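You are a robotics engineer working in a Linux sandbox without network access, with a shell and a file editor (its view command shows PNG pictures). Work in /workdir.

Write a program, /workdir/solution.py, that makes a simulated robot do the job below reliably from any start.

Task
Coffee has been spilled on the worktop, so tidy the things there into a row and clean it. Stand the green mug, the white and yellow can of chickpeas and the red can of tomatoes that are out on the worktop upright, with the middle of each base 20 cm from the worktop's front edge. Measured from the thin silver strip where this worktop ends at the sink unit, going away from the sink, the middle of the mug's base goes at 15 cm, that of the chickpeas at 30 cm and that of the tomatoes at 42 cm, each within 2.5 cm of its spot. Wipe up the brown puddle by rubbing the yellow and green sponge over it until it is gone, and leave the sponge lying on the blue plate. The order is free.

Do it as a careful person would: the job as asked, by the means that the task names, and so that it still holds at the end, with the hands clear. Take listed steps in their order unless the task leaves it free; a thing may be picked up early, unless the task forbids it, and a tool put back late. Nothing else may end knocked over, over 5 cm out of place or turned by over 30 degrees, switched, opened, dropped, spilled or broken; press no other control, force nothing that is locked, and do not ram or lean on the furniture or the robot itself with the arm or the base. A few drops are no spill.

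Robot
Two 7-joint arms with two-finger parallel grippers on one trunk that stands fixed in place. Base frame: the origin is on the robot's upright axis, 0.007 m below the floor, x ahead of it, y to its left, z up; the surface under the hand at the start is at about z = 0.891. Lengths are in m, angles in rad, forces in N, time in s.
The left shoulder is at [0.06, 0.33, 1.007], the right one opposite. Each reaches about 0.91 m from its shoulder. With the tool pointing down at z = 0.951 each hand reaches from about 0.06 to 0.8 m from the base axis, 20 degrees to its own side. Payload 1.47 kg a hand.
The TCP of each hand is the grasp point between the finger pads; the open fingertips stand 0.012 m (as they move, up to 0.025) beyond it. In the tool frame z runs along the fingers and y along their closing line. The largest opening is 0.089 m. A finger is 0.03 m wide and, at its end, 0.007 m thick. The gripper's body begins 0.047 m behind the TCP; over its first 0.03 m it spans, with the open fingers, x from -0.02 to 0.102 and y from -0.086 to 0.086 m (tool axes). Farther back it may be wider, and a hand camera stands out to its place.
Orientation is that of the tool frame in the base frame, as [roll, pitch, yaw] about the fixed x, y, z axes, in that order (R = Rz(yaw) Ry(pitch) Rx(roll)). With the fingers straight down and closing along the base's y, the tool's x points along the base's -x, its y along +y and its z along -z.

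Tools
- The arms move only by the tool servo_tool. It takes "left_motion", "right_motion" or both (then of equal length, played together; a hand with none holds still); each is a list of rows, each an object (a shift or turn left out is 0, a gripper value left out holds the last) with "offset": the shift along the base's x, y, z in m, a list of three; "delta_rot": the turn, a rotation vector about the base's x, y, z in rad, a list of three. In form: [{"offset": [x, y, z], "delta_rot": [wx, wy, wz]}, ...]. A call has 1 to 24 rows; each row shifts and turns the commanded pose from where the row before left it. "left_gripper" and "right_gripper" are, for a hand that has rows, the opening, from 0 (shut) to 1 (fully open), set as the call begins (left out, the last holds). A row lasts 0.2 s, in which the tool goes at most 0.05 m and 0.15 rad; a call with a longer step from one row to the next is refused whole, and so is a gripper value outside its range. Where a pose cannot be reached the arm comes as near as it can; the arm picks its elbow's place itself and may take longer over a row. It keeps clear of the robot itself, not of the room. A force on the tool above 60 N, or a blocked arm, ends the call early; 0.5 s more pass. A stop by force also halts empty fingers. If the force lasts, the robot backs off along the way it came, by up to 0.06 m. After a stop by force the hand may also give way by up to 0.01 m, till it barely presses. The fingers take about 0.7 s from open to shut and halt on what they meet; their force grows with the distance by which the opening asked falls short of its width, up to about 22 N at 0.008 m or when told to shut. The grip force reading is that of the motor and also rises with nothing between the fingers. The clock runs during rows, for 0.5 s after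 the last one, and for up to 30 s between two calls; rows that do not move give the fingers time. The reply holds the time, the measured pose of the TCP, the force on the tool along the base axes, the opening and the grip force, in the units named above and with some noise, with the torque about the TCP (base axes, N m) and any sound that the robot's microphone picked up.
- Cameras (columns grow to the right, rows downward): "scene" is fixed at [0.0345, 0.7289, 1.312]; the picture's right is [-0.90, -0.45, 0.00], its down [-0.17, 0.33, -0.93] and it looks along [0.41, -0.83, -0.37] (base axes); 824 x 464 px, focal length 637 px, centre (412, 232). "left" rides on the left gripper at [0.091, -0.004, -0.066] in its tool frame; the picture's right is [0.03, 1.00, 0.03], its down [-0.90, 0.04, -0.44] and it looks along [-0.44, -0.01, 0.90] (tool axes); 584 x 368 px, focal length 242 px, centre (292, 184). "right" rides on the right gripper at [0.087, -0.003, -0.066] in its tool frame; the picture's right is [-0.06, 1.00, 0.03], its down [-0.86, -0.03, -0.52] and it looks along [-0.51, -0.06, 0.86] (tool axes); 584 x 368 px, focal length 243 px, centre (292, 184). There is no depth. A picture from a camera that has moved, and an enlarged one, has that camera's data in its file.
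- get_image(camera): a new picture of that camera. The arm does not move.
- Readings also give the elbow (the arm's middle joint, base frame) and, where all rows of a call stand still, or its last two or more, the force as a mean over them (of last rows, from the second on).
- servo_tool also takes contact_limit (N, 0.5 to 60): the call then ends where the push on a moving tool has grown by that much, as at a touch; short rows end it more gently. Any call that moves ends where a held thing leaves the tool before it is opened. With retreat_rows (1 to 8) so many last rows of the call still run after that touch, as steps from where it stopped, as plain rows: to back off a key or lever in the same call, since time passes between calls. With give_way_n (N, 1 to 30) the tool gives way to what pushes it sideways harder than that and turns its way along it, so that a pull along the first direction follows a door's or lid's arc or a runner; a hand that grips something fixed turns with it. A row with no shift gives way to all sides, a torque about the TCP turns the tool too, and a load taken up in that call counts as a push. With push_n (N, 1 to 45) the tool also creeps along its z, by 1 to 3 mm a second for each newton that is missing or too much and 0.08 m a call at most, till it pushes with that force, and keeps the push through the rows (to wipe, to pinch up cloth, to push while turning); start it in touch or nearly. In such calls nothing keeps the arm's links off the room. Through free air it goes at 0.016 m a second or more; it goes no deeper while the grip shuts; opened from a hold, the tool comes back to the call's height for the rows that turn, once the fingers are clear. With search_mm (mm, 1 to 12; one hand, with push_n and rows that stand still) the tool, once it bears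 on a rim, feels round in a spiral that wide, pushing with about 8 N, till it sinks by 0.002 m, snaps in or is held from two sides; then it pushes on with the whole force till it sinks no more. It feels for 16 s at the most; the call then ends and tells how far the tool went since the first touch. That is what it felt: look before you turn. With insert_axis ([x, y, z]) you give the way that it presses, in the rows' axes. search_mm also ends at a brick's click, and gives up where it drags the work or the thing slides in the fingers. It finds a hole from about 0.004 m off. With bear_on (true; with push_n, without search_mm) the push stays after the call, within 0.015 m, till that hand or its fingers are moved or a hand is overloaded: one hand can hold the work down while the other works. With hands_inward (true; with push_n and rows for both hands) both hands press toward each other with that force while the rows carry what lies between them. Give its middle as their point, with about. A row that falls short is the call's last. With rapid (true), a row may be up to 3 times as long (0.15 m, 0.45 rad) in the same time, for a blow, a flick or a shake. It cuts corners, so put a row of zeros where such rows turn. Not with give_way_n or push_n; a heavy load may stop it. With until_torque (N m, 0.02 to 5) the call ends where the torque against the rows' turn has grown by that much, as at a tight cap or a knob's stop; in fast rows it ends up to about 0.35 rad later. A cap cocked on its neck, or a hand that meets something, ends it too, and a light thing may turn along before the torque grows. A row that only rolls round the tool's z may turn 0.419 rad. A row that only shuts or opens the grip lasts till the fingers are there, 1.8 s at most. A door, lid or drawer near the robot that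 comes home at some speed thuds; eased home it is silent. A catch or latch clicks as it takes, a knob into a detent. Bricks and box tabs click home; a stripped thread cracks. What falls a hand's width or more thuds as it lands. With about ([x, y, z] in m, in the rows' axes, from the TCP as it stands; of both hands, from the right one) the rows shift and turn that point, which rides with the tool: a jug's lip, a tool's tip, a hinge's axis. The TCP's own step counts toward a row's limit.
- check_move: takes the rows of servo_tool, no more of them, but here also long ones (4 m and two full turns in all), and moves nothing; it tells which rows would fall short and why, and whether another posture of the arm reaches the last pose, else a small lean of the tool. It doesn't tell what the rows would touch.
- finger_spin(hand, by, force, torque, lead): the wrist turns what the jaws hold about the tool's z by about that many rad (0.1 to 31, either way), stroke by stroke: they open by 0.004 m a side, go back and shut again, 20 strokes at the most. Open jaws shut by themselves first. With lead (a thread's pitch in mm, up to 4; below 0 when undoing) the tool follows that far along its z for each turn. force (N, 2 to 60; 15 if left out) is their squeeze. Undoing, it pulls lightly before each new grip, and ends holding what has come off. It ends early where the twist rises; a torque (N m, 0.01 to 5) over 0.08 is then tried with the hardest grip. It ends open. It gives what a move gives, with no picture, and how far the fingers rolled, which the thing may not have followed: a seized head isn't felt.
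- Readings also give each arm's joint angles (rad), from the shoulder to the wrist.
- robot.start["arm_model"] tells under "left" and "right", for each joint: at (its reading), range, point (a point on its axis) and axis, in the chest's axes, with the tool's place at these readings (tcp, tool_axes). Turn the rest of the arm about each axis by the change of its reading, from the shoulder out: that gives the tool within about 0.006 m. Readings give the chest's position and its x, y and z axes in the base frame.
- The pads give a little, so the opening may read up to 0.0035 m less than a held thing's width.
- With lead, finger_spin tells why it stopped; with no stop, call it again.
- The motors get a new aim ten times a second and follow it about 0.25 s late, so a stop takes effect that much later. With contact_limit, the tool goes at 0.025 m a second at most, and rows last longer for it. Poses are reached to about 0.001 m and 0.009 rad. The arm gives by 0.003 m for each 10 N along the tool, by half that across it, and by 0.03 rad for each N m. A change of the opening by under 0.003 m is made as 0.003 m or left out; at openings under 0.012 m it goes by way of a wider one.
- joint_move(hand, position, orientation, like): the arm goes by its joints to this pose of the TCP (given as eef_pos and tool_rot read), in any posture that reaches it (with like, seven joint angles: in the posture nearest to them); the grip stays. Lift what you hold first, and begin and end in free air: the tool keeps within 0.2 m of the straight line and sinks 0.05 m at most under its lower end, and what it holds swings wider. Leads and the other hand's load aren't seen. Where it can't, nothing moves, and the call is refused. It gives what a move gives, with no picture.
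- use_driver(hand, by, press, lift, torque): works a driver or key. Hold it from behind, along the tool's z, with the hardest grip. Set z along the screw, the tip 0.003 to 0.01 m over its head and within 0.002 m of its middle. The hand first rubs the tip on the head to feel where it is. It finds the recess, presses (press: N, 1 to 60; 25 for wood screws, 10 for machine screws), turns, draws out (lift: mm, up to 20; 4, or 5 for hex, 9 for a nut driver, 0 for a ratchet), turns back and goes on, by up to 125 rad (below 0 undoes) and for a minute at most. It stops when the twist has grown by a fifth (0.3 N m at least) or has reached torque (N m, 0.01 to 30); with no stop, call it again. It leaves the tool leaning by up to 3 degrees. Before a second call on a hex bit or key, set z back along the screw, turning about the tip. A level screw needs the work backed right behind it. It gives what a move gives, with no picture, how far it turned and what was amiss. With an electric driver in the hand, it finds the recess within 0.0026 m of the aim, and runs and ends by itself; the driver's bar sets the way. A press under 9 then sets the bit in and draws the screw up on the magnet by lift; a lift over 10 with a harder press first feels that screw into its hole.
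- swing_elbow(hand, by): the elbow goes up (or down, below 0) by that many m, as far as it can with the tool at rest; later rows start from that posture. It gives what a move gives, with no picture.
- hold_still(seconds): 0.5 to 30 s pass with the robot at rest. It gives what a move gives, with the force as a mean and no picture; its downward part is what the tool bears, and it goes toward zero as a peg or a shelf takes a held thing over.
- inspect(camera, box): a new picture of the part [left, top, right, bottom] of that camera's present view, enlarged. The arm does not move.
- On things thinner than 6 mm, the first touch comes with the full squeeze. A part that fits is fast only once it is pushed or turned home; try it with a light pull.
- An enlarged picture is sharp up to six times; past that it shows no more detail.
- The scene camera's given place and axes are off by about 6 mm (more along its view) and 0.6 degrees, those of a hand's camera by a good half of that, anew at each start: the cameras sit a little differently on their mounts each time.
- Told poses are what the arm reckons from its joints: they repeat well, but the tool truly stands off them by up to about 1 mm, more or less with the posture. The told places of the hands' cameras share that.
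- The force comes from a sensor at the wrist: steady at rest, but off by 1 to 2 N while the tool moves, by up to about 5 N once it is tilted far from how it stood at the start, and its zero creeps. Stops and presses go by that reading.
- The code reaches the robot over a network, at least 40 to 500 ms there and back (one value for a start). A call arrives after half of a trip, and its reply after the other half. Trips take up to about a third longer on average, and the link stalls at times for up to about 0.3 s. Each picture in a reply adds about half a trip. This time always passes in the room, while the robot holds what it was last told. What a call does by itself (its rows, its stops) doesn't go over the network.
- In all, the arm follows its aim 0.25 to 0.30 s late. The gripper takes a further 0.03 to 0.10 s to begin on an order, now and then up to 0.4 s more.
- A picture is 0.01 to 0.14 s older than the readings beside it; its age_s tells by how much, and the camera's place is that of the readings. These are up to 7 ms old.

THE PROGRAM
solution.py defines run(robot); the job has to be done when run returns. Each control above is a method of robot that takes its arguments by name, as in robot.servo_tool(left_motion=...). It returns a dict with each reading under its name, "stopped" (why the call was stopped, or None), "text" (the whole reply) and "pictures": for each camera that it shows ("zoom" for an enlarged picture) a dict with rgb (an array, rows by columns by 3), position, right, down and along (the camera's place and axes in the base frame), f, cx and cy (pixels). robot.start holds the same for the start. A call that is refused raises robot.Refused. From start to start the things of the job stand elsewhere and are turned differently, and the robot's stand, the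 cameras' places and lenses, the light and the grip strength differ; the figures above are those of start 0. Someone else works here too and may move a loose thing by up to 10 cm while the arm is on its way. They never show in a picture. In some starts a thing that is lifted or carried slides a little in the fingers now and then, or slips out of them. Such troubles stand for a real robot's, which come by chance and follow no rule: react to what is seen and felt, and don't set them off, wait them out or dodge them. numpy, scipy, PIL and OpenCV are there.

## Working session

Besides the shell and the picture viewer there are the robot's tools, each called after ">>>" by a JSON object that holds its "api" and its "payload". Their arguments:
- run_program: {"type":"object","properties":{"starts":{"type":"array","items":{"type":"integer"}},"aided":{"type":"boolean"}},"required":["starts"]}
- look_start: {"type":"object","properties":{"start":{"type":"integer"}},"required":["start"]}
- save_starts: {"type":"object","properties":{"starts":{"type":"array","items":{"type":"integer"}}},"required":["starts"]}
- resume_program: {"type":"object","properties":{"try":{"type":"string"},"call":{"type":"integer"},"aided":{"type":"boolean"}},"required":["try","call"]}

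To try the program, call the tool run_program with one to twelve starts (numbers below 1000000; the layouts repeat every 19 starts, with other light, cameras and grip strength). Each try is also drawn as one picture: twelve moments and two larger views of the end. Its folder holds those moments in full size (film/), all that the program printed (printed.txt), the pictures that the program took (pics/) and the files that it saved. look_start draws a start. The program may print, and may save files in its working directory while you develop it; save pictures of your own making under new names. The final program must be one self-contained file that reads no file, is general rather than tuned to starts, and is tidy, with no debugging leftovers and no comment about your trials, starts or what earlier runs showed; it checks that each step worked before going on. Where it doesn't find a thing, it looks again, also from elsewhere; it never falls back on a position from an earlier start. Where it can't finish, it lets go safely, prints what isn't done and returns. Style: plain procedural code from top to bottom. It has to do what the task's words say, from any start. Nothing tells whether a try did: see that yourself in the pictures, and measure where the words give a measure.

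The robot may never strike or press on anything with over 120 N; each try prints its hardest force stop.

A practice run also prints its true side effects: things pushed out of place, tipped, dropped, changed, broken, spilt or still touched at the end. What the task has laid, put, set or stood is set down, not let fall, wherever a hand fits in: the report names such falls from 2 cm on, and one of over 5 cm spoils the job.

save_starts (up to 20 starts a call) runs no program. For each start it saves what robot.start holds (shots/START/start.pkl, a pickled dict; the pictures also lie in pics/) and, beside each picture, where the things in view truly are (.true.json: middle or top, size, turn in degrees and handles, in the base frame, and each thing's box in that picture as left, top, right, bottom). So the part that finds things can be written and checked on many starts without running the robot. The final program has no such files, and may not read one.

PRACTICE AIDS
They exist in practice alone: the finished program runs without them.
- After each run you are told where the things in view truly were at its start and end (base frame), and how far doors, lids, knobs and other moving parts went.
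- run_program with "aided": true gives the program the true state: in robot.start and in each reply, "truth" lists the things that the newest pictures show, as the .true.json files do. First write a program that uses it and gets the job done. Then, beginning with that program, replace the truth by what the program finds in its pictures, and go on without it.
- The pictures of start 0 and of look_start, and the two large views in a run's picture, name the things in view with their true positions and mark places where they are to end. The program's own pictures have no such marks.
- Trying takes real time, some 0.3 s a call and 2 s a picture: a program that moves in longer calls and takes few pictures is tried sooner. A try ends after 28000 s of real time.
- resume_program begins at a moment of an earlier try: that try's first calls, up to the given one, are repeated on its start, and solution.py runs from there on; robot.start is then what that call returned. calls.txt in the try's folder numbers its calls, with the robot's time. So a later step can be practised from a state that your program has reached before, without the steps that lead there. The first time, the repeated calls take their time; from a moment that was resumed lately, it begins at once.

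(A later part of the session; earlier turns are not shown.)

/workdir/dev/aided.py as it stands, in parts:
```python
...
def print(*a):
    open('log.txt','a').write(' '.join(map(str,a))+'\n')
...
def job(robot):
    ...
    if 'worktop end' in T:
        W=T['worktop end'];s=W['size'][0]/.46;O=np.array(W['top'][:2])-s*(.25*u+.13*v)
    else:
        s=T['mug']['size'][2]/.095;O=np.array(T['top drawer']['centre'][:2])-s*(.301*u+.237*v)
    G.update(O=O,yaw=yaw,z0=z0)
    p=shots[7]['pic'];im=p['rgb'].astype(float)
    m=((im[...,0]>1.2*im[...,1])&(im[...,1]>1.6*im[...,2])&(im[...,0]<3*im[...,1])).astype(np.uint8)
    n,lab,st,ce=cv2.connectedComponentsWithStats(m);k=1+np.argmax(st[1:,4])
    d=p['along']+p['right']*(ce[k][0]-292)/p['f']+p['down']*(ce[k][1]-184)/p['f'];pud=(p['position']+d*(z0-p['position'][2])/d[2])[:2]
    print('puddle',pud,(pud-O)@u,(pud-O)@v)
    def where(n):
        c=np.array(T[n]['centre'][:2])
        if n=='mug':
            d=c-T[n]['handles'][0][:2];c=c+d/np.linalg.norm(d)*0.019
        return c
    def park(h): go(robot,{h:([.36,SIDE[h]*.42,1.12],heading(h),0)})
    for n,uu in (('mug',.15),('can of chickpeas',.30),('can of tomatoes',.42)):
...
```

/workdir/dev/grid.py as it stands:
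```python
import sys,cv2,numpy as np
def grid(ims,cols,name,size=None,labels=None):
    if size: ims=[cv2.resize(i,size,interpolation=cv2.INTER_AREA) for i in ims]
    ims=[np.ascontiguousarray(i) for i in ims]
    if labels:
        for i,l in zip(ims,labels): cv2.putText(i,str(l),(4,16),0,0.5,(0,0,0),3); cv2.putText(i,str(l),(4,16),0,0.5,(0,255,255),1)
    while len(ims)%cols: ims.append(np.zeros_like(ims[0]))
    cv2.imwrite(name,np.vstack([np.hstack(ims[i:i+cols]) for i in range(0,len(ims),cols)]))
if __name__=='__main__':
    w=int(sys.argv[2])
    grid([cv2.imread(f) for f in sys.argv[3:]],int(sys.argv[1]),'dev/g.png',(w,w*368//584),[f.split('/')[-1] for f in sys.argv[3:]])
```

View /workdir/dev/g.png

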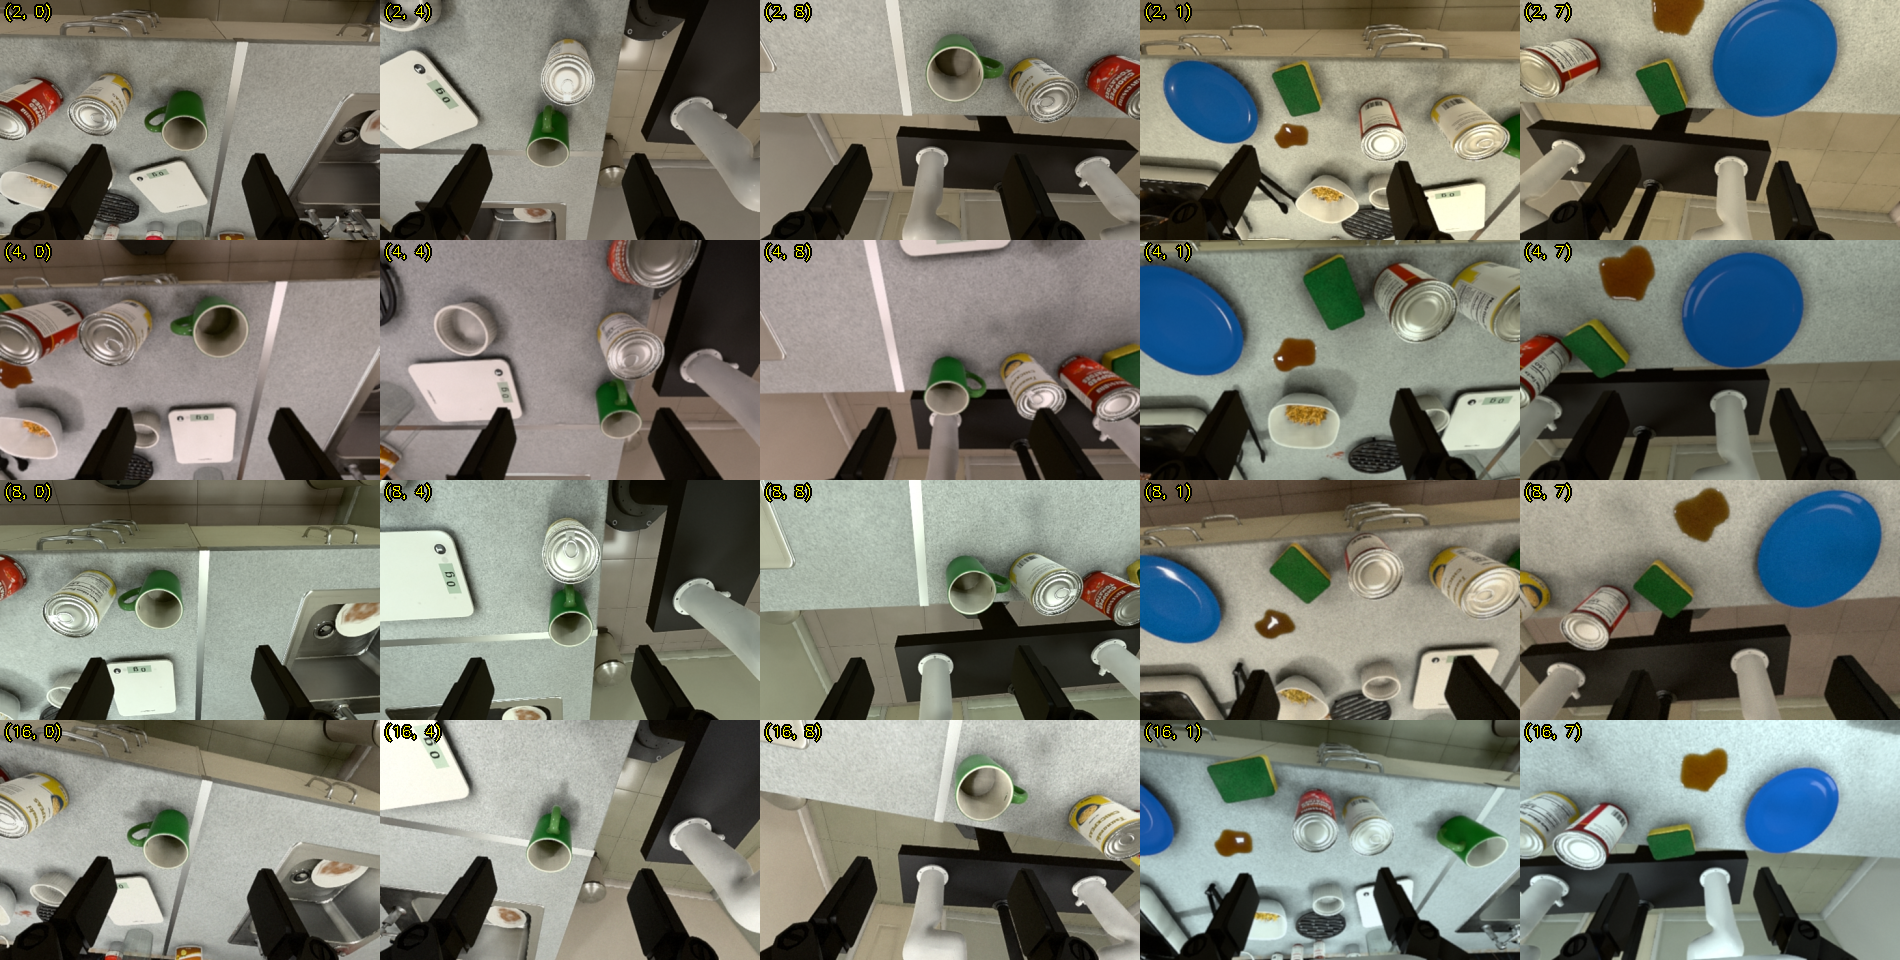

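```bash
cd /workdir && mkdir -p src && cat > src/10_head.py <<'E'
"""Stand the mug and the two cans in a row, wipe up the coffee, lay the sponge on the plate.

Everything is measured with the hand cameras. A hand's "heading" is the direction, seen from
above, in which its camera stands out; the fingers point down and close across that direction.
"""
import itertools

import cv2
import numpy as np
from scipy import ndimage, optimize, signal
from scipy.spatial.transform import Rotation

ROW_FROM_EDGE = 0.20
FROM_STRIP = {"mug": 0.15, "chickpeas": 0.30, "tomatoes": 0.42}
COLOUR = {"mug": "green", "chickpeas": "yellow", "tomatoes": "red"}

SIDE = {"left": 1, "right": -1}
SHOULDER = {"left": np.array([0.06, 0.33]), "right": np.array([0.06, -0.33])}
OPENING = 0.089


def unit(angle):
    return np.stack([np.cos(angle), np.sin(angle)], -1)


def bearing(vector):
    return np.arctan2(vector[1], vector[0])


def wrap(angle, period=2 * np.pi):
    return (angle + period / 2) % period - period / 2


def apart(a, b):
    return np.linalg.norm(np.asarray(a) - b, axis=-1)


def at_height(xy, z):
    xy = np.asarray(xy, float)
    return np.stack(np.broadcast_arrays(xy[..., 0], xy[..., 1], z), -1)


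def grid(middle, half_x, half_y, step, angle=0.0):
    """Level points around a middle; the first index runs along the angle, the second across it."""
    a, b = (step * np.arange(-round(half / step), round(half / step) + 1) for half in (half_x, half_y))
    return np.asarray(middle) + a[:, None, None] * unit(angle) + b[None, :, None] * unit(angle + np.pi / 2)


E
cat > src/20_pics.py <<'E'
# ---------------------------------------------------------------- pictures

def make_view(hand, picture, tcp, tool_rot, opening):
    """A picture with its camera's pose, balanced so that the grey worktop is neutral."""
    rgb = picture["rgb"].astype(np.float32)
    axes = Rotation.from_matrix([picture["right"], picture["down"], picture["along"]]).as_matrix()
    view = {"hand": hand, "f": picture["f"], "middle": np.array([picture["cx"], picture["cy"]]) - 0.5,
            "told_eye": np.array(picture["position"]), "told_axes": axes,
            "eye": np.array(picture["position"]), "axes": axes}
    rows, columns = np.indices(rgb.shape[:2])
    to_tool = Rotation.from_euler("xyz", tool_rot).as_matrix()
    ray = rays(view, np.stack([columns, rows], -1)) @ to_tool
    eye = (view["eye"] - tcp) @ to_tool
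    fingers = np.zeros(rgb.shape[:2], bool)
    for x in (-0.018, 0.0, 0.018):
        hit = eye + ray * ((x - eye[0]) / np.minimum(ray[..., :1], -1e-6))
        out, ahead = np.abs(hit[..., 1]) - opening / 2, hit[..., 2]
        fingers |= (ahead < 0.02) & (out > -0.008) & (out < 0.022 - 0.5 * np.minimum(ahead, 0))
    soft = cv2.GaussianBlur(rgb, (0, 0), 1.0)
    top = soft.max(-1)
    plain = (top > 50) & (soft.min(-1) > 0.65 * top) & (ray[..., 2] > 0.7 * np.linalg.norm(ray, axis=-1))
    white = np.median(soft[plain] if plain.sum() > 500 else soft.reshape(-1, 3), axis=0) + 1e-3
    view["colour"] = soft / white
    view["grey"] = (rgb / white).mean(-1)
    dark = ndimage.binary_opening(fingers & (view["colour"].max(-1) < 0.3), iterations=2)
    view["clear"] = (~ndimage.binary_dilation(dark, iterations=5)).astype(np.float32)
    hue, saturation, value = np.moveaxis(cv2.cvtColor(view["colour"], cv2.COLOR_RGB2HSV), -1, 0)
    for name, middle, spread, least in (("red", 0, 15, 0.5), ("brown", 30, 16, 0.5), ("yellow", 50, 16, 0.35),
                                        ("green", 125, 42, 0.35), ("blue", 215, 25, 0.5)):
        mask = (np.abs(wrap(hue - middle, 360)) < spread) & (saturation > least) & (value > 0.1)
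        view[name] = mask * view["clear"]
    return view


def correct(view, mount):
    """Put the camera where it really sits: mount holds a shift and a turn in the camera's axes."""
    view["eye"] = view["told_eye"] + mount[:3] @ view["told_axes"]
    view["axes"] = Rotation.from_rotvec(mount[3:6]).as_matrix() @ view["told_axes"]
    return view


def rays(view, pixels):
    return at_height((pixels - view["middle"]) / view["f"], 1.0) @ view["axes"]


def to_pixels(view, points):
    local = (points - view["eye"]) @ view["axes"].T
    return view["middle"] + view["f"] * local[..., :2] / np.maximum(local[..., 2:], 1e-3)


def to_level(view, pixels, z):
    ray = rays(view, pixels)
    return view["eye"][:2] + ray[..., :2] * (z - view["eye"][2]) / ray[..., 2:]


def sample(view, points, *layers):
    """What the view's layers show at a two-dimensional array of points; 0 outside the picture."""
    pixels = to_pixels(view, points).astype(np.float32)
    return [cv2.remap(view[layer], pixels, None, cv2.INTER_LINEAR) for layer in layers]


def blur(image, sigma):
    return cv2.GaussianBlur(image.astype(np.float32), (0, 0), sigma)


def inner(clear, margin):
    return cv2.erode((clear > 0.99).astype(np.uint8), np.ones((2 * margin + 1,) * 2, np.uint8)) > 0


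def summit(score):
    """The place of the highest value, to a fraction of a cell."""
    peak = np.array(np.unravel_index(np.argmax(score), score.shape))
    place = peak.astype(float)
    for axis, step in enumerate(np.eye(score.ndim, dtype=int)):
        if 0 < peak[axis] < score.shape[axis] - 1:
            a, b, c = score[tuple(peak - step)], score[tuple(peak)], score[tuple(peak + step)]
            place[axis] += 0.5 * (c - a) / max(2 * b - a - c, 1e-9)
    return place


# ---------------------------------------------------------------- the worktop

def speckle(view, xy, z):
    """The surface's pattern as seen from straight above, with even contrast."""
    grey, clear = sample(view, at_height(xy, z), "grey", "clear")
    pattern = blur(grey, 0.8) - blur(grey, 3.0)
    seen = inner(clear, 5)
    return seen * pattern / np.sqrt(blur(pattern ** 2, 3.0) + 1e-6), seen


def rough_height(pairs):
    """The height at which the worktop's pattern is the same in both views of each pair."""
    heights = np.arange(0.78, 1.02, 0.002)
    score = np.zeros(len(heights))
    for a, b in pairs:
        xy = grid([0.55, (a["eye"][1] + b["eye"][1]) / 2], 0.18, 0.2, 0.003)
        score += [np.mean(speckle(a, xy, z)[0] * speckle(b, xy, z)[0]) for z in heights]
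    return heights[np.argmax(ndimage.gaussian_filter1d(score, 1.0))]


def match_patches(views, z):
    """Patches of worktop that two views have in common, as (view, pixels, view, pixels)."""
    step, half, reach = 0.0015, 14, 16
    xy = grid([0.52, np.mean([view["eye"][1] for view in views])], 0.24, 0.36, step)
    maps = [speckle(view, xy, z) for view in views]
    edge = half + reach
    matches = []
    for i, j in itertools.combinations(range(len(views)), 2):
        both = inner(maps[i][1] & maps[j][1], half)
        here, there = [], []
        for r, c in itertools.product(*(range(edge, n - edge, 16) for n in both.shape)):
            if both[r, c]:
                score = cv2.matchTemplate(maps[j][0][r - edge:r + edge + 1, c - edge:c + edge + 1],
                                          maps[i][0][r - half:r + half + 1, c - half:c + half + 1],
                                          cv2.TM_CCOEFF_NORMED)
                if score.max() > 0.45 and np.sum(score > 0.8 * score.max()) < 16:
                    here.append(xy[r, c])
                    there.append(xy[r, c] + step * (summit(score) - reach))
        if here:
            matches.append((views[i], to_pixels(views[i], at_height(here, z)),
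                            views[j], to_pixels(views[j], at_height(there, z))))
    return matches


def fit_mount(views, z):
    """How one camera sits off its told pose, the worktop's height, and how many patches agree."""
    matches = match_patches(views, z)
    if not matches:
        return np.zeros(6), z, 0

    def misfit(guess):
        for view in views:
            correct(view, guess)
        return np.concatenate([to_level(a, p, guess[6]) - to_level(b, q, guess[6]) for a, p, b, q in matches])

    spread = np.repeat([0.003, 0.006], 3)
    guess = np.append(np.zeros(6), z)
    for scale in (0.01, 0.005, 0.003, 0.002, 0.001, 0.001):
        weight = 1 / (1 + (apart(misfit(guess), 0) / scale) ** 2)
        guess = optimize.least_squares(
            lambda g: np.append(weight[:, None] * misfit(g) / 0.002, g[:6] / spread), guess, x_scale=0.003).x
    return guess[:6], guess[6], int(np.sum(apart(misfit(guess), 0) < 0.0015))


E
cat > dev/common.py <<'E'
import pickle,glob,sys,time,types,numpy as np,cv2
sys.path.insert(0,'dev')
from grid import grid as sheet
np.set_printoptions(precision=4,suppress=True,linewidth=200)
code=''.join(open(f).read() for f in sorted(glob.glob('src/*.py')))
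open('dev/built.py','w').write(code.rstrip()+'\n')
import built as B
RUNS=sorted(glob.glob('runs/00[45]_start*/shots.pkl'),key=lambda f:int(f.split('start')[1].split('/')[0]))
NAMES={'mug':'mug','chickpeas':'can of chickpeas','tomatoes':'can of tomatoes','sponge':'sponge','plate':'side plate'}
def load(f):
    D=pickle.load(open(f,'rb'));D['id']=f.split('start')[1].split('/')[0];T={}
    for s in D['shots']:
        T.update({t['name']:t for t in s['truth']});s['T']=dict(T)
    return D
def view(s): return B.make_view(s['hand'],s['pic'],s['pos'],s['rot'],s['w'])
def true_xy(T,n):
    t=T[NAMES[n]];c=np.array(t['centre'][:2])
    if n=='mug':
        d=c-t['handles'][0][:2];c=c+d/np.linalg.norm(d)*(t['size'][0]-t['size'][1])/2
    return c
E
cat > dev/t_cal.py <<'E'
from common import *
C={}
for f in RUNS:
    D=load(f);t=time.time();V=[view(s) for s in D['shots'][:10]];t1=time.time()
    z=B.rough_height([(V[0],V[2]),(V[1],V[3])]);o=f"{D['id']:>3} rough {1e3*(z-D['z0']):5.1f}";t2=time.time()
    C[f]={}
    for k,h in enumerate(('left','right')):
        m,zz,n=B.fit_mount(V[k::2],z);C[f][h]=(m,zz)
        o+=f" | {np.round(m[:3]*1e3,1)} {np.round(np.degrees(m[3:]),2)} dz {1e3*(zz-D['z0']):5.1f} n {n}"
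    print(o,'t %.1f %.1f %.1f'%(t1-t,t2-t1,time.time()-t2))
pickle.dump(C,open('dev/cal.pkl','wb'))
E
python3 dev/t_cal.py
```

```text
  0 rough   7.0 | [-1.8 -0.8  0.1] [-0.17 -0.12 -0.01] dz  -0.0 n 1584 | [0.4 0.9 1.1] [ 0.06 -0.39 -0.05] dz   8.6 n 1359 t 0.8 0.3 0.4
  1 rough   1.0 | [4.8 0.5 1.4] [-0.21 -0.07 -0.21] dz  -2.6 n 1086 | [-0.5 -0.  -0.7] [-0.06  0.03  0.07] dz   2.7 n 889 t 0.7 0.4 0.4
  2 rough   1.0 | [0.3 2.8 3.5] [-0.19 -0.36 -0.13] dz   1.1 n 731 | [ 3.3 -3.5 -3. ] [ 0.04  0.68 -0.02] dz  -0.3 n 511 t 0.6 0.3 0.3
  3 rough   1.0 | [ 2.8 -3.  -2.5] [0.53 0.05 0.18] dz  -4.9 n 863 | [-1.1 -1.7 -0.6] [0.01 0.18 0.17] dz   3.1 n 1018 t 0.6 0.3 0.4
  4 rough   0.0 | [-3.5  3.3  2. ] [ 0.03  0.16 -0.28] dz   0.9 n 1278 | [ 3.7  0.1 -0.4] [-0.34  0.08 -0.23] dz  -3.2 n 623 t 0.6 0.3 0.4
  5 rough  -2.0 | [ 1.  -0.8 -0.9] [-0.21 -0.2   0.02] dz  -5.7 n 928 | [-0.8  1.3  1.8] [-0.05 -0.22  0.  ] dz   1.8 n 843 t 0.6 0.4 0.3
  7 rough  -1.0 | [ 4.6 -2.9 -2.2] [-0.16  0.07  0.19] dz  -3.5 n 650 | [ 1.1 -3.1 -3.3] [-0.03 -0.08 -0.17] dz   0.4 n 670 t 0.6 0.3 0.3
  8 rough  11.0 | [ 0.8 -1.2 -1.2] [ 0.17 -0.14  0.09] dz  -5.7 n 890 | [0.1 2.4 2.3] [-0.05 -0.28  0.02] dz  11.5 n 916 t 0.6 0.3 0.4
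  9 rough   3.0 | [-3.1 -4.3 -2.9] [-0.14  0.01  0.17] dz   4.7 n 621 | [1.2 0.6 0.5] [-0.12 -0.35  0.23] dz  -3.7 n 661 t 0.6 0.3 0.4
 10 rough   1.0 | [-1.1 -3.7 -2.2] [ 0.15 -0.31 -0.1 ] dz   3.3 n 822 | [ 2.2 -3.8 -2.2] [ 0.14 -0.16  0.06] dz  -0.8 n 1087 t 0.6 0.3 0.4
 13 rough   4.0 | [ 2.6 -0.6  0.5] [ 0.19  0.36 -0.03] dz   1.9 n 1187 | [-2.3 -1.8 -0.2] [-0.08  0.19 -0.13] dz   2.2 n 910 t 0.6 0.3 0.4
 15 rough   0.0 | [ 0.8 -4.4 -2.8] [-0.01  0.08 -0.17] dz  -2.5 n 382 | [-0.8 -1.2 -0.7] [ 0.19 -0.21 -0.15] dz   2.2 n 473 t 0.6 0.3 0.3
 16 rough  -2.0 | [-1.3  0.4  0.5] [ 0.04 -0.31  0.59] dz   1.1 n 878 | [ 0.5 -4.5 -3.8] [-0.14 -0.43  0.19] dz  -5.7 n 1000 t 0.6 0.3 0.4
 18 rough   0.0 | [0.8 2.4 0.8] [-0.26 -0.07  0.01] dz   5.1 n 937 | [-0.7  0.2 -1.2] [ 0.2  -0.06  0.08] dz  -1.9 n 1186 t 0.6 0.3 0.4
```

```bash
cd /workdir && cat > src/30_frame.py <<'E'
def find_front_edge(views, z):
    """The line where the worktop's pattern begins, as (inward direction, distance from the base)."""
    step = 0.002
    xy = grid([0.42, -0.08], 0.26, 0.42, step)
    total, squares, count, rise = (np.zeros(xy.shape[:2]) for _ in range(4))
    for view in views:
        pattern, seen = speckle(view, xy, z)
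        grey = blur(sample(view, at_height(xy, z), "grey")[0], 0.7)
        rise += seen * np.clip(ndimage.uniform_filter1d(np.gradient(grey, axis=0), 5, axis=1) / 0.04, -0.3, 1)
        total, squares, count = total + pattern, squares + pattern ** 2, count + seen
    alike = (total ** 2 - squares) / np.maximum(count * (count - 1), 6)
    rise /= np.maximum(count, 3)
    angles, distances = np.radians(np.arange(-20, 20, 0.2)), np.arange(0.2, 0.62, step)
    score = np.zeros((len(angles), len(distances)))
    for i, angle in enumerate(angles):
        lines = distances[:, None, None] * unit(angle) + grid([0, 0], 0, 0.5, 0.005, angle)
        cells = np.moveaxis((lines - xy[0, 0]) / step, -1, 0)
        rises, likeness = (ndimage.map_coordinates(m, cells, order=1).mean(1) for m in (rise, alike))
        begins = ndimage.correlate1d(likeness, np.sign(np.arange(-25, 26)) / 25, mode="nearest")
        score[i] = np.maximum(rises, 0) * np.sqrt(np.maximum(begins, 0))
    i, j = summit(score)
    DBG["edge"] = score.max()
    return (angles[0] + i * np.radians(0.2), distances[0] + j * step) if score.max() > 0.02 else None


def find_strip(views, z, inward, distance):
    """The point where the middle of the silver strip meets the front edge."""
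    step = 0.001
    xy = grid((distance + 0.155) * unit(inward) + 0.35 * unit(inward + np.pi / 2), 0.15, 0.3, step, inward)
    lines, count = np.zeros(xy.shape[:2]), np.zeros(xy.shape[:2])
    for view in views:
        grey, clear = sample(view, at_height(xy, z), "grey", "clear")
        seen = inner(clear, 6)
        change = np.gradient(ndimage.gaussian_filter(grey, (8, 1.2)), axis=1)
        lines += seen * np.minimum(np.abs(change) / 0.02, 1)
        count += seen
    score = np.ones(xy.shape[1])
    for part in (slice(0, 50), slice(50, 170), slice(170, None)):
        line = ndimage.gaussian_filter1d(lines[part].sum(0) / np.maximum(count[part].sum(0), 50), 1.0)
        line = np.maximum(line - ndimage.percentile_filter(line, 25, 61), 0) + 0.01
        score *= np.max([np.sqrt(np.roll(line, half) * np.roll(line, -half)) for half in range(8, 13)], 0)
    DBG["strip"] = np.cbrt(score)
    return xy[0, np.argmax(score)] - 0.005 * unit(inward) if np.cbrt(score.max()) > 0.15 else None


DBG = {}


E
cat >> dev/common.py <<'E'
def calibrated(f):
    D=load(f);C=pickle.load(open('dev/cal.pkl','rb'))[f];D['mount']={}
    for k,h in enumerate(('left','right')):
        m,z=C[h];m=m.copy();m[:3]+=view(D['shots'][k])['told_axes']@[0,0,D['z0']-z];D['mount'][h]=m
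    D['view']=lambda i:B.correct(view(D['shots'][i]),D['mount'][D['shots'][i]['hand']])
    return D
E
cat > dev/t_frame.py <<'E'
from common import *
for f in RUNS:
    D=calibrated(f);V=[D['view'](i) for i in range(10)];t=time.time()
    a,d=B.find_front_edge(V,D['z0']);O=B.find_strip(V[::2],D['z0'],a,d)
    u=B.unit(D['yaw']);v=B.unit(D['yaw']+np.pi/2);s=B.DBG['strip'];k=np.argmax(s);s2=s.copy();s2[max(k-25,0):k+25]=0
    g=lambda O,a:O+.42*B.unit(a-np.pi/2)+.2*B.unit(a)
    print(D['id'],'dang %.2f du %.1f dv %.1f | goal dv %.1f | edge %.3f strip %.2f second %.2f t %.1f'%(np.degrees(a-D['yaw'])-90,1e3*(O-D['O'])@u,1e3*(O-D['O'])@v,1e3*(g(O,a)-g(D['O'],D['yaw']+np.pi/2))@v,B.DBG['edge'],s.max(),s2.max(),time.time()-t))
E
python3 dev/t_frame.py
```

```text
0 dang 2.01 du -230.8 dv 72.0 | goal dv 86.6 | edge 0.097 strip 0.42 second 0.26 t 0.6
1 dang -0.61 du -3.4 dv -30.6 | goal dv -35.1 | edge 0.085 strip 0.53 second 0.15 t 0.6
2 dang 0.18 du -0.2 dv 0.9 | goal dv 2.2 | edge 0.180 strip 0.60 second 0.22 t 0.6
3 dang -1.26 du -4.3 dv 5.5 | goal dv -3.7 | edge 0.131 strip 0.33 second 0.18 t 0.6
4 dang -0.04 du -2.9 dv 2.8 | goal dv 2.5 | edge 0.165 strip 0.61 second 0.14 t 0.6
5 dang -0.12 du -3.3 dv 3.4 | goal dv 2.5 | edge 0.140 strip 0.40 second 0.12 t 1.0
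7 dang -0.28 du -1.9 dv 3.9 | goal dv 1.8 | edge 0.258 strip 0.58 second 0.26 t 1.0
8 dang 0.02 du -0.6 dv 1.1 | goal dv 1.2 | edge 0.173 strip 0.64 second 0.26 t 1.0
9 dang 0.29 du -1.0 dv -0.3 | goal dv 1.8 | edge 0.262 strip 0.50 second 0.13 t 1.0
10 dang 0.20 du -2.0 dv 1.4 | goal dv 2.9 | edge 0.163 strip 0.52 second 0.27 t 1.0
13 dang -0.27 du -3.1 dv 2.4 | goal dv 0.4 | edge 0.192 strip 0.49 second 0.16 t 1.0
15 dang -0.45 du -3.2 dv 3.0 | goal dv -0.3 | edge 0.184 strip 0.47 second 0.15 t 1.0
16 dang 0.17 du -1.2 dv 1.5 | goal dv 2.7 | edge 0.231 strip 0.56 second 0.19 t 1.0
18 dang 0.48 du -0.3 dv -0.3 | goal dv 3.2 | edge 0.242 strip 0.43 second 0.11 t 1.0
```

```bash
cd /workdir && cat > dev/t_o.py <<'E'
from common import *
ims=[]
for k in (0,1,3):
    D=calibrated(RUNS[k]);a=D['yaw']+np.pi/2
    xy=B.grid(D['O']+.35*B.unit(D['yaw'])+.01*B.unit(a),.07,.45,.0015,a)
    ims.append([])
    for i in range(10):
        v=D['view'](i);im=np.clip(B.sample(v,B.at_height(xy,D['z0']),'colour')[0]*160,0,255).astype(np.uint8)[:,:,::-1].copy();im[40,::12]=(0,0,255);ims[-1].append(im)
sheet([ims[k][i] for i in range(10) for k in range(3)],3,'dev/g.png')
E
python3 dev/t_o.py
```

```text
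(no output)
```

View /workdir/dev/g.png

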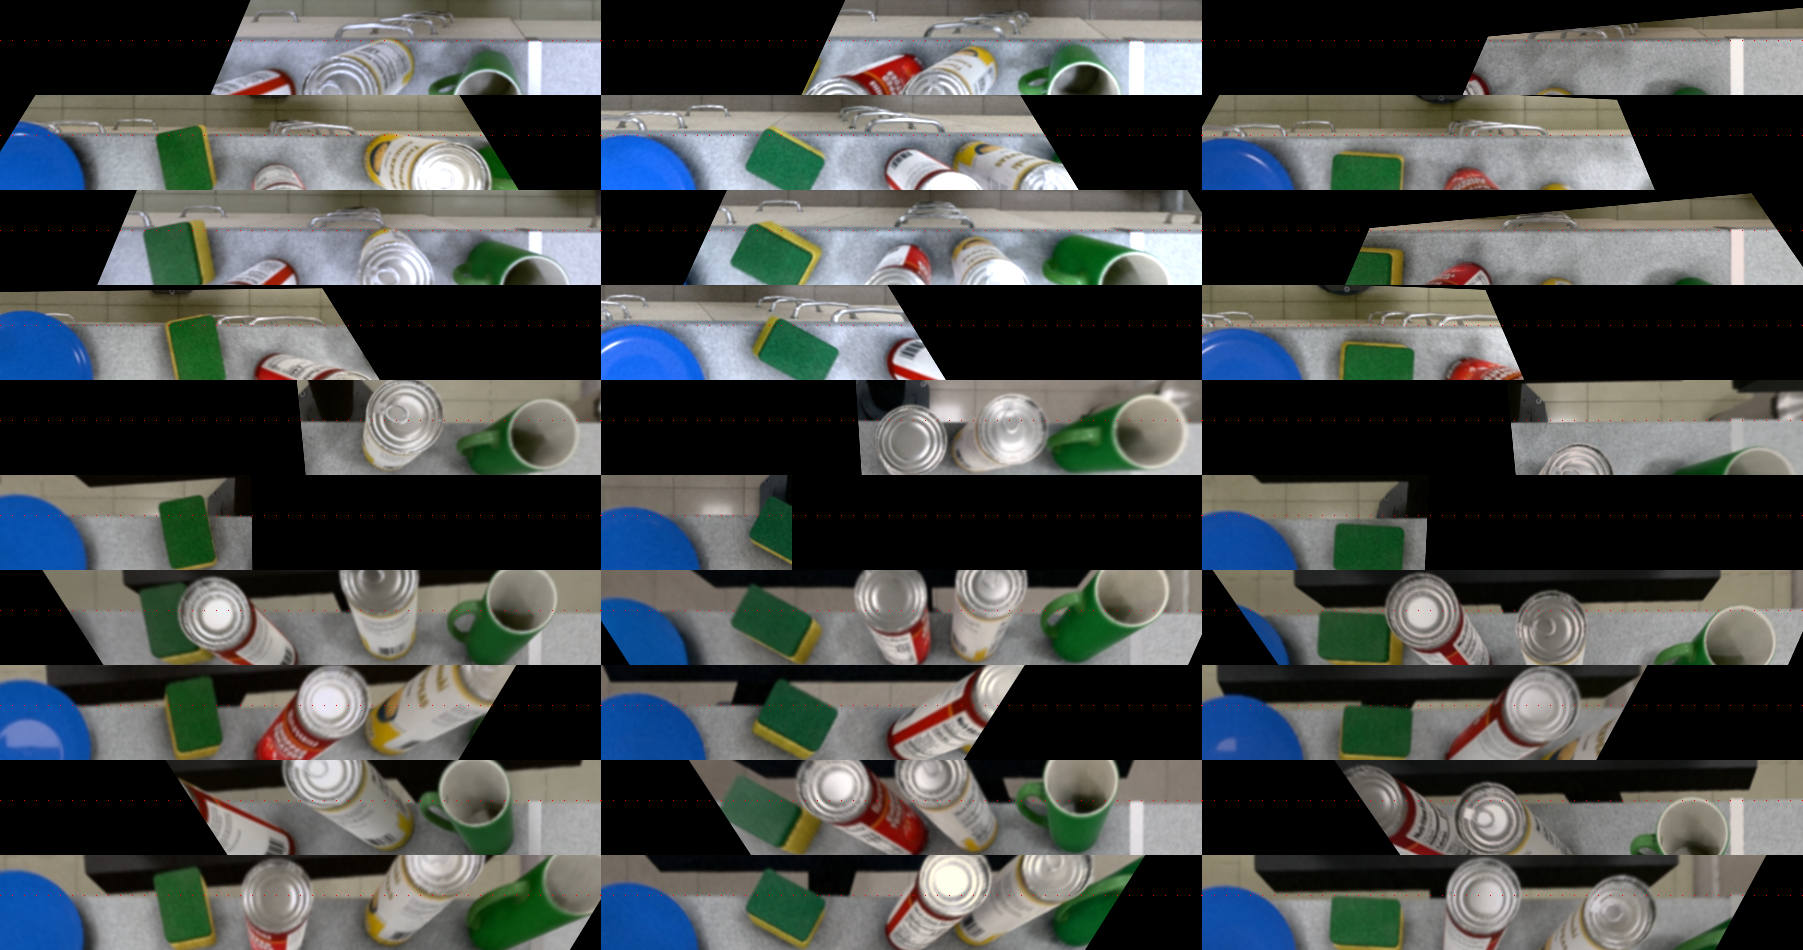

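```bash
cd /workdir && python3 - <<'E'
s=open('src/30_frame.py').read()
a=s.index('def find_front_edge');b=s.index('def find_strip')
s=s[:a]+'''def find_front_edge(views, z):
    """The line where the lighter, greyer worktop begins, as (inward direction, distance from the base)."""
    step, turn = 0.002, np.radians(0.2)
    xy = grid([0.42, -0.1], 0.26, 0.52, step)
    rise, count = np.zeros(xy.shape[:2]), np.zeros(xy.shape[:2])
    for view in views:
        colour, clear = sample(view, at_height(xy, z), "colour", "clear")
        seen = inner(clear, 3)
        plain = inner((colour.min(-1) > 0.55 * colour.max(-1)) & (colour.max(-1) > 0.25), 2)
        change = np.gradient(ndimage.gaussian_filter(np.log(colour + 0.02), (0.7, 2, 0)), axis=0)
        lighter = np.clip(change.mean(-1) / 0.06, -0.3, 1)
        greyer = np.clip((change[..., 2] - change[..., :2].mean(-1)) / 0.03, -0.3, 1)
        rise += seen * plain * (0.5 * lighter + greyer * (xy[..., 0] < view["eye"][0] + 0.04))
        count += seen
    rise /= np.maximum(count, 3)
    angles, distances = np.arange(-100, 101) * turn, np.arange(0.2, 0.62, step)
    score = np.zeros((len(angles), len(distances)))
    for i, angle in enumerate(angles):
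        lines = distances[:, None, None] * unit(angle) + grid([0, 0], 0, 0.6, 0.004, angle)
        score[i] = ndimage.map_coordinates(rise, np.moveaxis((lines - xy[0, 0]) / step, -1, 0), order=1).mean(1)
    i, j = summit(score)
    DBG["edge"] = score
    return (angles[0] + i * turn, distances[0] + j * step) if score.max() > 0.08 else None


'''+s[b:]
open('src/30_frame.py','w').write(s)
s=open('src/20_pics.py').read()
s=s.replace('''    rows, columns = np.indices(rgb.shape[:2])
''','''    pixels = np.stack(np.indices(rgb.shape[:2])[::-1], -1)
''').replace("rays(view, np.stack([columns, rows], -1))","rays(view, pixels)")
s=s.replace('''    plain = (top > 50) & (soft.min(-1) > 0.65 * top) & (ray[..., 2] > 0.7 * np.linalg.norm(ray, axis=-1))
''','''    plain = (top > 50) & (soft.min(-1) > 0.65 * top) & (np.abs(to_level(view, pixels, z)[..., 0] - 0.57) < 0.17)
''').replace("tcp, tool_rot, opening):","tcp, tool_rot, opening, z):").replace('''(z - view["eye"][2]) / ray[..., 2:]''','''(z - view["eye"][2]) / np.minimum(ray[..., 2:], -1e-6)''')
open('src/20_pics.py','w').write(s)
s=open('dev/common.py').read().replace("s['w'])","s['w'],0.89)");open('dev/common.py','w').write(s)
s=open('dev/t_frame.py').read().replace("edge %.3f","edge %.3f second %.3f").replace("B.DBG['edge'],","e.max(),e2.max(),").replace("    g=lambda","    e=B.DBG['edge'].max(0);k=np.argmax(e);e2=e.copy();e2[max(k-10,0):k+10]=0\n    g=lambda");open('dev/t_frame.py','w').write(s)
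E
python3 dev/t_frame.py
cat > src/40_things.py <<'E'
# ---------------------------------------------------------------- the things

def roundness(view, xy, z):
    """For each point: how well the edges at this height form circles around it, and how much of them is seen."""
    step = apart(xy[0, 0], xy[1, 0])
    grey, clear = sample(view, at_height(xy, z), "grey", "clear")
    seen = inner(clear, 2)
    dx, dy = np.gradient(blur(grey, 0.7))
    edges = seen * (dx + 1j * dy) ** 2 / (dx ** 2 + dy ** 2 + 0.03 ** 2)
    around = grid([0, 0], 0.044, 0.044, step) @ [1, 1j]
    ring = (np.abs(around) > 0.022) & (np.abs(around) < 0.044)
    ring = ring / ring.sum()
    circles = signal.fftconvolve(edges, ring * np.exp(-2j * np.angle(around)), "same").real
    return circles, signal.fftconvolve(seen, ring, "same")


def joint_roundness(views, xy, heights):
    scores = []
    for z in heights:
        circles, seen = np.sum([roundness(view, xy, z) for view in views], axis=0)
        scores.append(circles / np.maximum(seen, min(len(views), 2)))
    return np.array(scores)


def wall_colour(views, xy, z, top):
    """The name of the thing whose colour shows most on a round wall at this place, if any does."""
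    share = dict.fromkeys(COLOUR, 0.0)
    area = 1e-6
    for view in views:
        angles = np.linspace(0, 2 * np.pi, 48, endpoint=False)
        wall = at_height(xy + 0.036 * unit(angles), np.linspace(z + 0.002, top - 0.002, 40)[:, None])
        toward = view["eye"] - wall
        facing = np.maximum(np.sum(toward[..., :2] * unit(angles), -1) / apart(toward, 0), 0) ** 2
        clear, *colours = sample(view, wall, "clear", *COLOUR.values())
        area += np.sum(facing * clear)
        for name, colour in zip(COLOUR, colours):
            share[name] += np.sum(facing * colour)
    name = max(share, key=share.get)
    DBG["share"] = np.array(list(share.values())) / area
    return name if share[name] / area > (0.4 if name == "mug" else 0.02) else None


def find_standing(views, z):
    """The mug and the cans, by their round tops and the colour of their walls."""
    xy = grid([0.5, 0.1], 0.26, 0.5, 0.002)
    score = joint_roundness(views, xy, z + np.arange(0.085, 0.13, 0.004)).max(0)
    found = {}
    for _ in range(6):
        place = xy[np.unravel_index(np.argmax(score), score.shape)]
        score[apart(xy, place) < 0.06] = 0
        near, heights = grid(place, 0.06, 0.06, 0.001), z + np.arange(0.076, 0.138, 0.002)
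        fine = joint_roundness(views, near, heights)
        k, i, j = summit(fine)
        thing = {"xy": near[0, 0] + 0.001 * np.array([i, j]), "top": heights[0] + 0.002 * k}
        name = wall_colour(views, thing["xy"], z, thing["top"])
        DBG.setdefault("cands", []).append((name, round(fine.max(), 2), round(thing["top"] - z, 3), DBG["share"].round(2)))
        if name and fine.max() > 0.1 and 0 < k < len(heights) - 1:
            found.setdefault(name, thing)
        if len(found) == len(COLOUR) and len(DBG["cands"]) > 3:
            break
    return found


E
cat > dev/t_st.py <<'E'
from common import *
for f in RUNS:
    D=calibrated(f);V=[D['view'](i) for i in range(10)];t=time.time();B.DBG['cands']=[]
    F=B.find_standing(V,D['z0']);T=D['shots'][9]['T']
    print(D['id'],*[f"{n[0]} {np.round(1e3*(F[n]['xy']-true_xy(T,n)),1)} {1e3*(F[n]['top']-T[NAMES[n]]['foot_top_z'][1]):.1f} |" for n in B.COLOUR if n in F],'t %.1f'%(time.time()-t))
    print('    ',*[f"{str(c[0])[0]} {c[1]} {c[2]} {c[3]};" for c in B.DBG['cands']])
E
python3 dev/t_st.py
```

```text
0 dang -0.32 du -1.7 dv 3.0 | goal dv 0.6 | edge 0.422 second 0.206 strip 0.58 second 0.21 t 0.8
1 dang -0.40 du -3.4 dv 3.4 | goal dv 0.5 | edge 0.347 second 0.209 strip 0.61 second 0.14 t 0.8
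2 dang 0.34 du -0.3 dv -0.3 | goal dv 2.1 | edge 0.559 second 0.264 strip 0.60 second 0.22 t 0.8
3 dang 0.37 du -2.0 dv -0.5 | goal dv 2.2 | edge 0.652 second 0.295 strip 0.60 second 0.23 t 0.8
4 dang -0.13 du -3.4 dv 3.0 | goal dv 2.0 | edge 0.700 second 0.254 strip 0.61 second 0.12 t 0.8
5 dang 0.02 du -2.1 dv 1.9 | goal dv 2.0 | edge 0.416 second 0.241 strip 0.39 second 0.12 t 0.8
7 dang -0.14 du -1.9 dv 3.0 | goal dv 2.0 | edge 0.650 second 0.193 strip 0.59 second 0.25 t 0.8
8 dang 0.14 du -0.4 dv 0.4 | goal dv 1.4 | edge 0.507 second 0.185 strip 0.65 second 0.24 t 1.0
9 dang -0.06 du -1.5 dv 3.3 | goal dv 2.9 | edge 0.598 second 0.164 strip 0.51 second 0.12 t 1.0
10 dang 0.23 du -2.2 dv 0.8 | goal dv 2.5 | edge 0.476 second 0.230 strip 0.54 second 0.25 t 1.0
13 dang -0.22 du -3.4 dv 1.9 | goal dv 0.3 | edge 0.559 second 0.227 strip 0.50 second 0.16 t 1.0
15 dang -0.53 du -3.5 dv 4.5 | goal dv 0.6 | edge 0.499 second 0.162 strip 0.48 second 0.16 t 1.0
16 dang 0.20 du -1.3 dv 0.5 | goal dv 1.9 | edge 0.635 second 0.289 strip 0.57 second 0.18 t 1.0
18 dang 0.41 du -0.9 dv -0.6 | goal dv 2.5 | edge 0.647 second 0.297 strip 0.44 second 0.10 t 1.0
0 m [-1.5  0.4] -1.4 | c [-1.2 -0.1] -3.5 | t [-1.  -0.5] -4.7 | t 4.9
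     c 0.58 0.102 [0.   0.22 0.  ]; t 0.53 0.101 [0.   0.   0.32]; m 0.33 0.092 [0.88 0.   0.  ]; N 0.12 0.1 [0. 0. 0.];
1 m [ 0.9 -0.6] -0.9 | c [-1.1  0.6] -7.7 | t [-0.1 -1.5] -6.2 | t 5.7
     t 0.51 0.099 [0.   0.   0.34]; m 0.37 0.094 [0.94 0.   0.  ]; c 0.45 0.1 [0.   0.13 0.01]; N 0.17 0.076 [0. 0. 0.];
2 m [ 0.6 -2.2] -3.1 | c [-0.4  0.1] -5.8 | t [-0.8 -0.4] -4.5 | t 6.0
     t 0.5 0.101 [0.   0.   0.36]; c 0.49 0.097 [0.   0.15 0.  ]; m 0.35 0.092 [0.92 0.   0.  ]; N 0.24 0.096 [0.   0.01 0.  ];
3 m [0.1 0.2] -3.3 | c [-0.6 -1.2] -8.2 | t [-1.6 -0. ] -5.8 | t 5.4
     t 0.57 0.104 [0.   0.   0.31]; c 0.48 0.11 [0.   0.23 0.  ]; m 0.33 0.092 [0.97 0.   0.  ]; N 0.16 0.076 [0.   0.01 0.  ];
4 m [-0.6 -0.8] -1.3 | c [-0.3  0.9] -4.3 | t [-0.4 -0.9] -5.3 | t 5.9
     m 0.38 0.094 [0.96 0.   0.  ]; c 0.52 0.108 [0.   0.18 0.  ]; t 0.49 0.113 [0.01 0.   0.36]; N 0.24 0.076 [0. 0. 0.];
5 m [-1.7  0.3] -1.1 | c [-1.   0.6] -7.5 | t [-0.9 -0.4] -3.9 | t 5.6
     t 0.57 0.103 [0.   0.   0.36]; c 0.47 0.11 [0.   0.24 0.  ]; m 0.34 0.094 [0.81 0.01 0.  ]; N 0.12 0.098 [0. 0. 0.];
7 m [1.3 0.1] -3.0 | c [1.9 1.7] -6.6 | t [-0.1  0.4] -2.9 | t 6.0
     t 0.6 0.115 [0.   0.   0.29]; m 0.35 0.092 [0.97 0.   0.  ]; c 0.42 0.096 [0.   0.15 0.02]; N 0.13 0.112 [0. 0. 0.];
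8 m [ 0.4 -0.8] -5.8 | c [-0.8 -1.4] -5.0 | t [-0.9 -0.1] -5.9 | t 6.0
     c 0.56 0.103 [0.   0.24 0.  ]; t 0.49 0.096 [0.   0.   0.38]; m 0.35 0.088 [0.89 0.   0.  ]; N 0.2 0.076 [0. 0. 0.];
9 m [ 1.4 -1.6] -1.3 | c [ 0.8 -0.4] -3.6 | t [ 1.6 -2. ] -5.3 | t 5.1
     c 0.61 0.114 [0.   0.17 0.  ]; m 0.39 0.096 [0.95 0.   0.  ]; t 0.48 0.112 [0.  0.  0.4]; N 0.2 0.138 [0. 0. 0.];
10 m [-0.1  0.1] -2.9 | c [ 1.5 -1.4] -7.4 | t [-0.8 -0.5] -7.2 | t 5.3
     t 0.49 0.103 [0.  0.  0.3]; m 0.34 0.092 [0.99 0.   0.  ]; c 0.45 0.102 [0.   0.15 0.  ]; c 0.17 0.116 [0.   0.08 0.  ];
13 m [0.5 1.1] -2.6 | c [-0.9  0.5] -4.9 | t [-0.  -0.8] -5.3 | t 5.3
     t 0.6 0.114 [0.   0.   0.32]; c 0.58 0.106 [0.   0.17 0.  ]; m 0.35 0.092 [0.97 0.   0.  ]; N 0.19 0.076 [0. 0. 0.];
15 m [ 2.2 -1. ] -2.8 | c [0.8 0.8] -5.6 | t [1.2 0.4] -6.3 | t 5.3
     c 0.56 0.104 [0.   0.24 0.  ]; t 0.52 0.106 [0.   0.   0.45]; m 0.34 0.092 [0.99 0.   0.  ]; N 0.24 0.076 [0. 0. 0.];
16 m [ 1.2 -0.5] -2.9 | c [-0.   1.6] -3.5 | t [-0.8  1.2] -5.4 | t 5.1
     t 0.49 0.112 [0.   0.01 0.21]; c 0.47 0.101 [0.   0.18 0.01]; m 0.34 0.092 [0.92 0.   0.  ]; N 0.18 0.118 [0. 0. 0.];
18 m [-1.1 -0.4] -1.5 | c [ 0.  -0.4] -4.5 | t [ 0.  -0.8] -4.3 | t 4.7
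     t 0.6 0.103 [0.   0.   0.24]; c 0.55 0.105 [0.   0.12 0.  ]; m 0.37 0.094 [0.96 0.   0.  ]; N 0.15 0.096 [0. 0. 0.];
```

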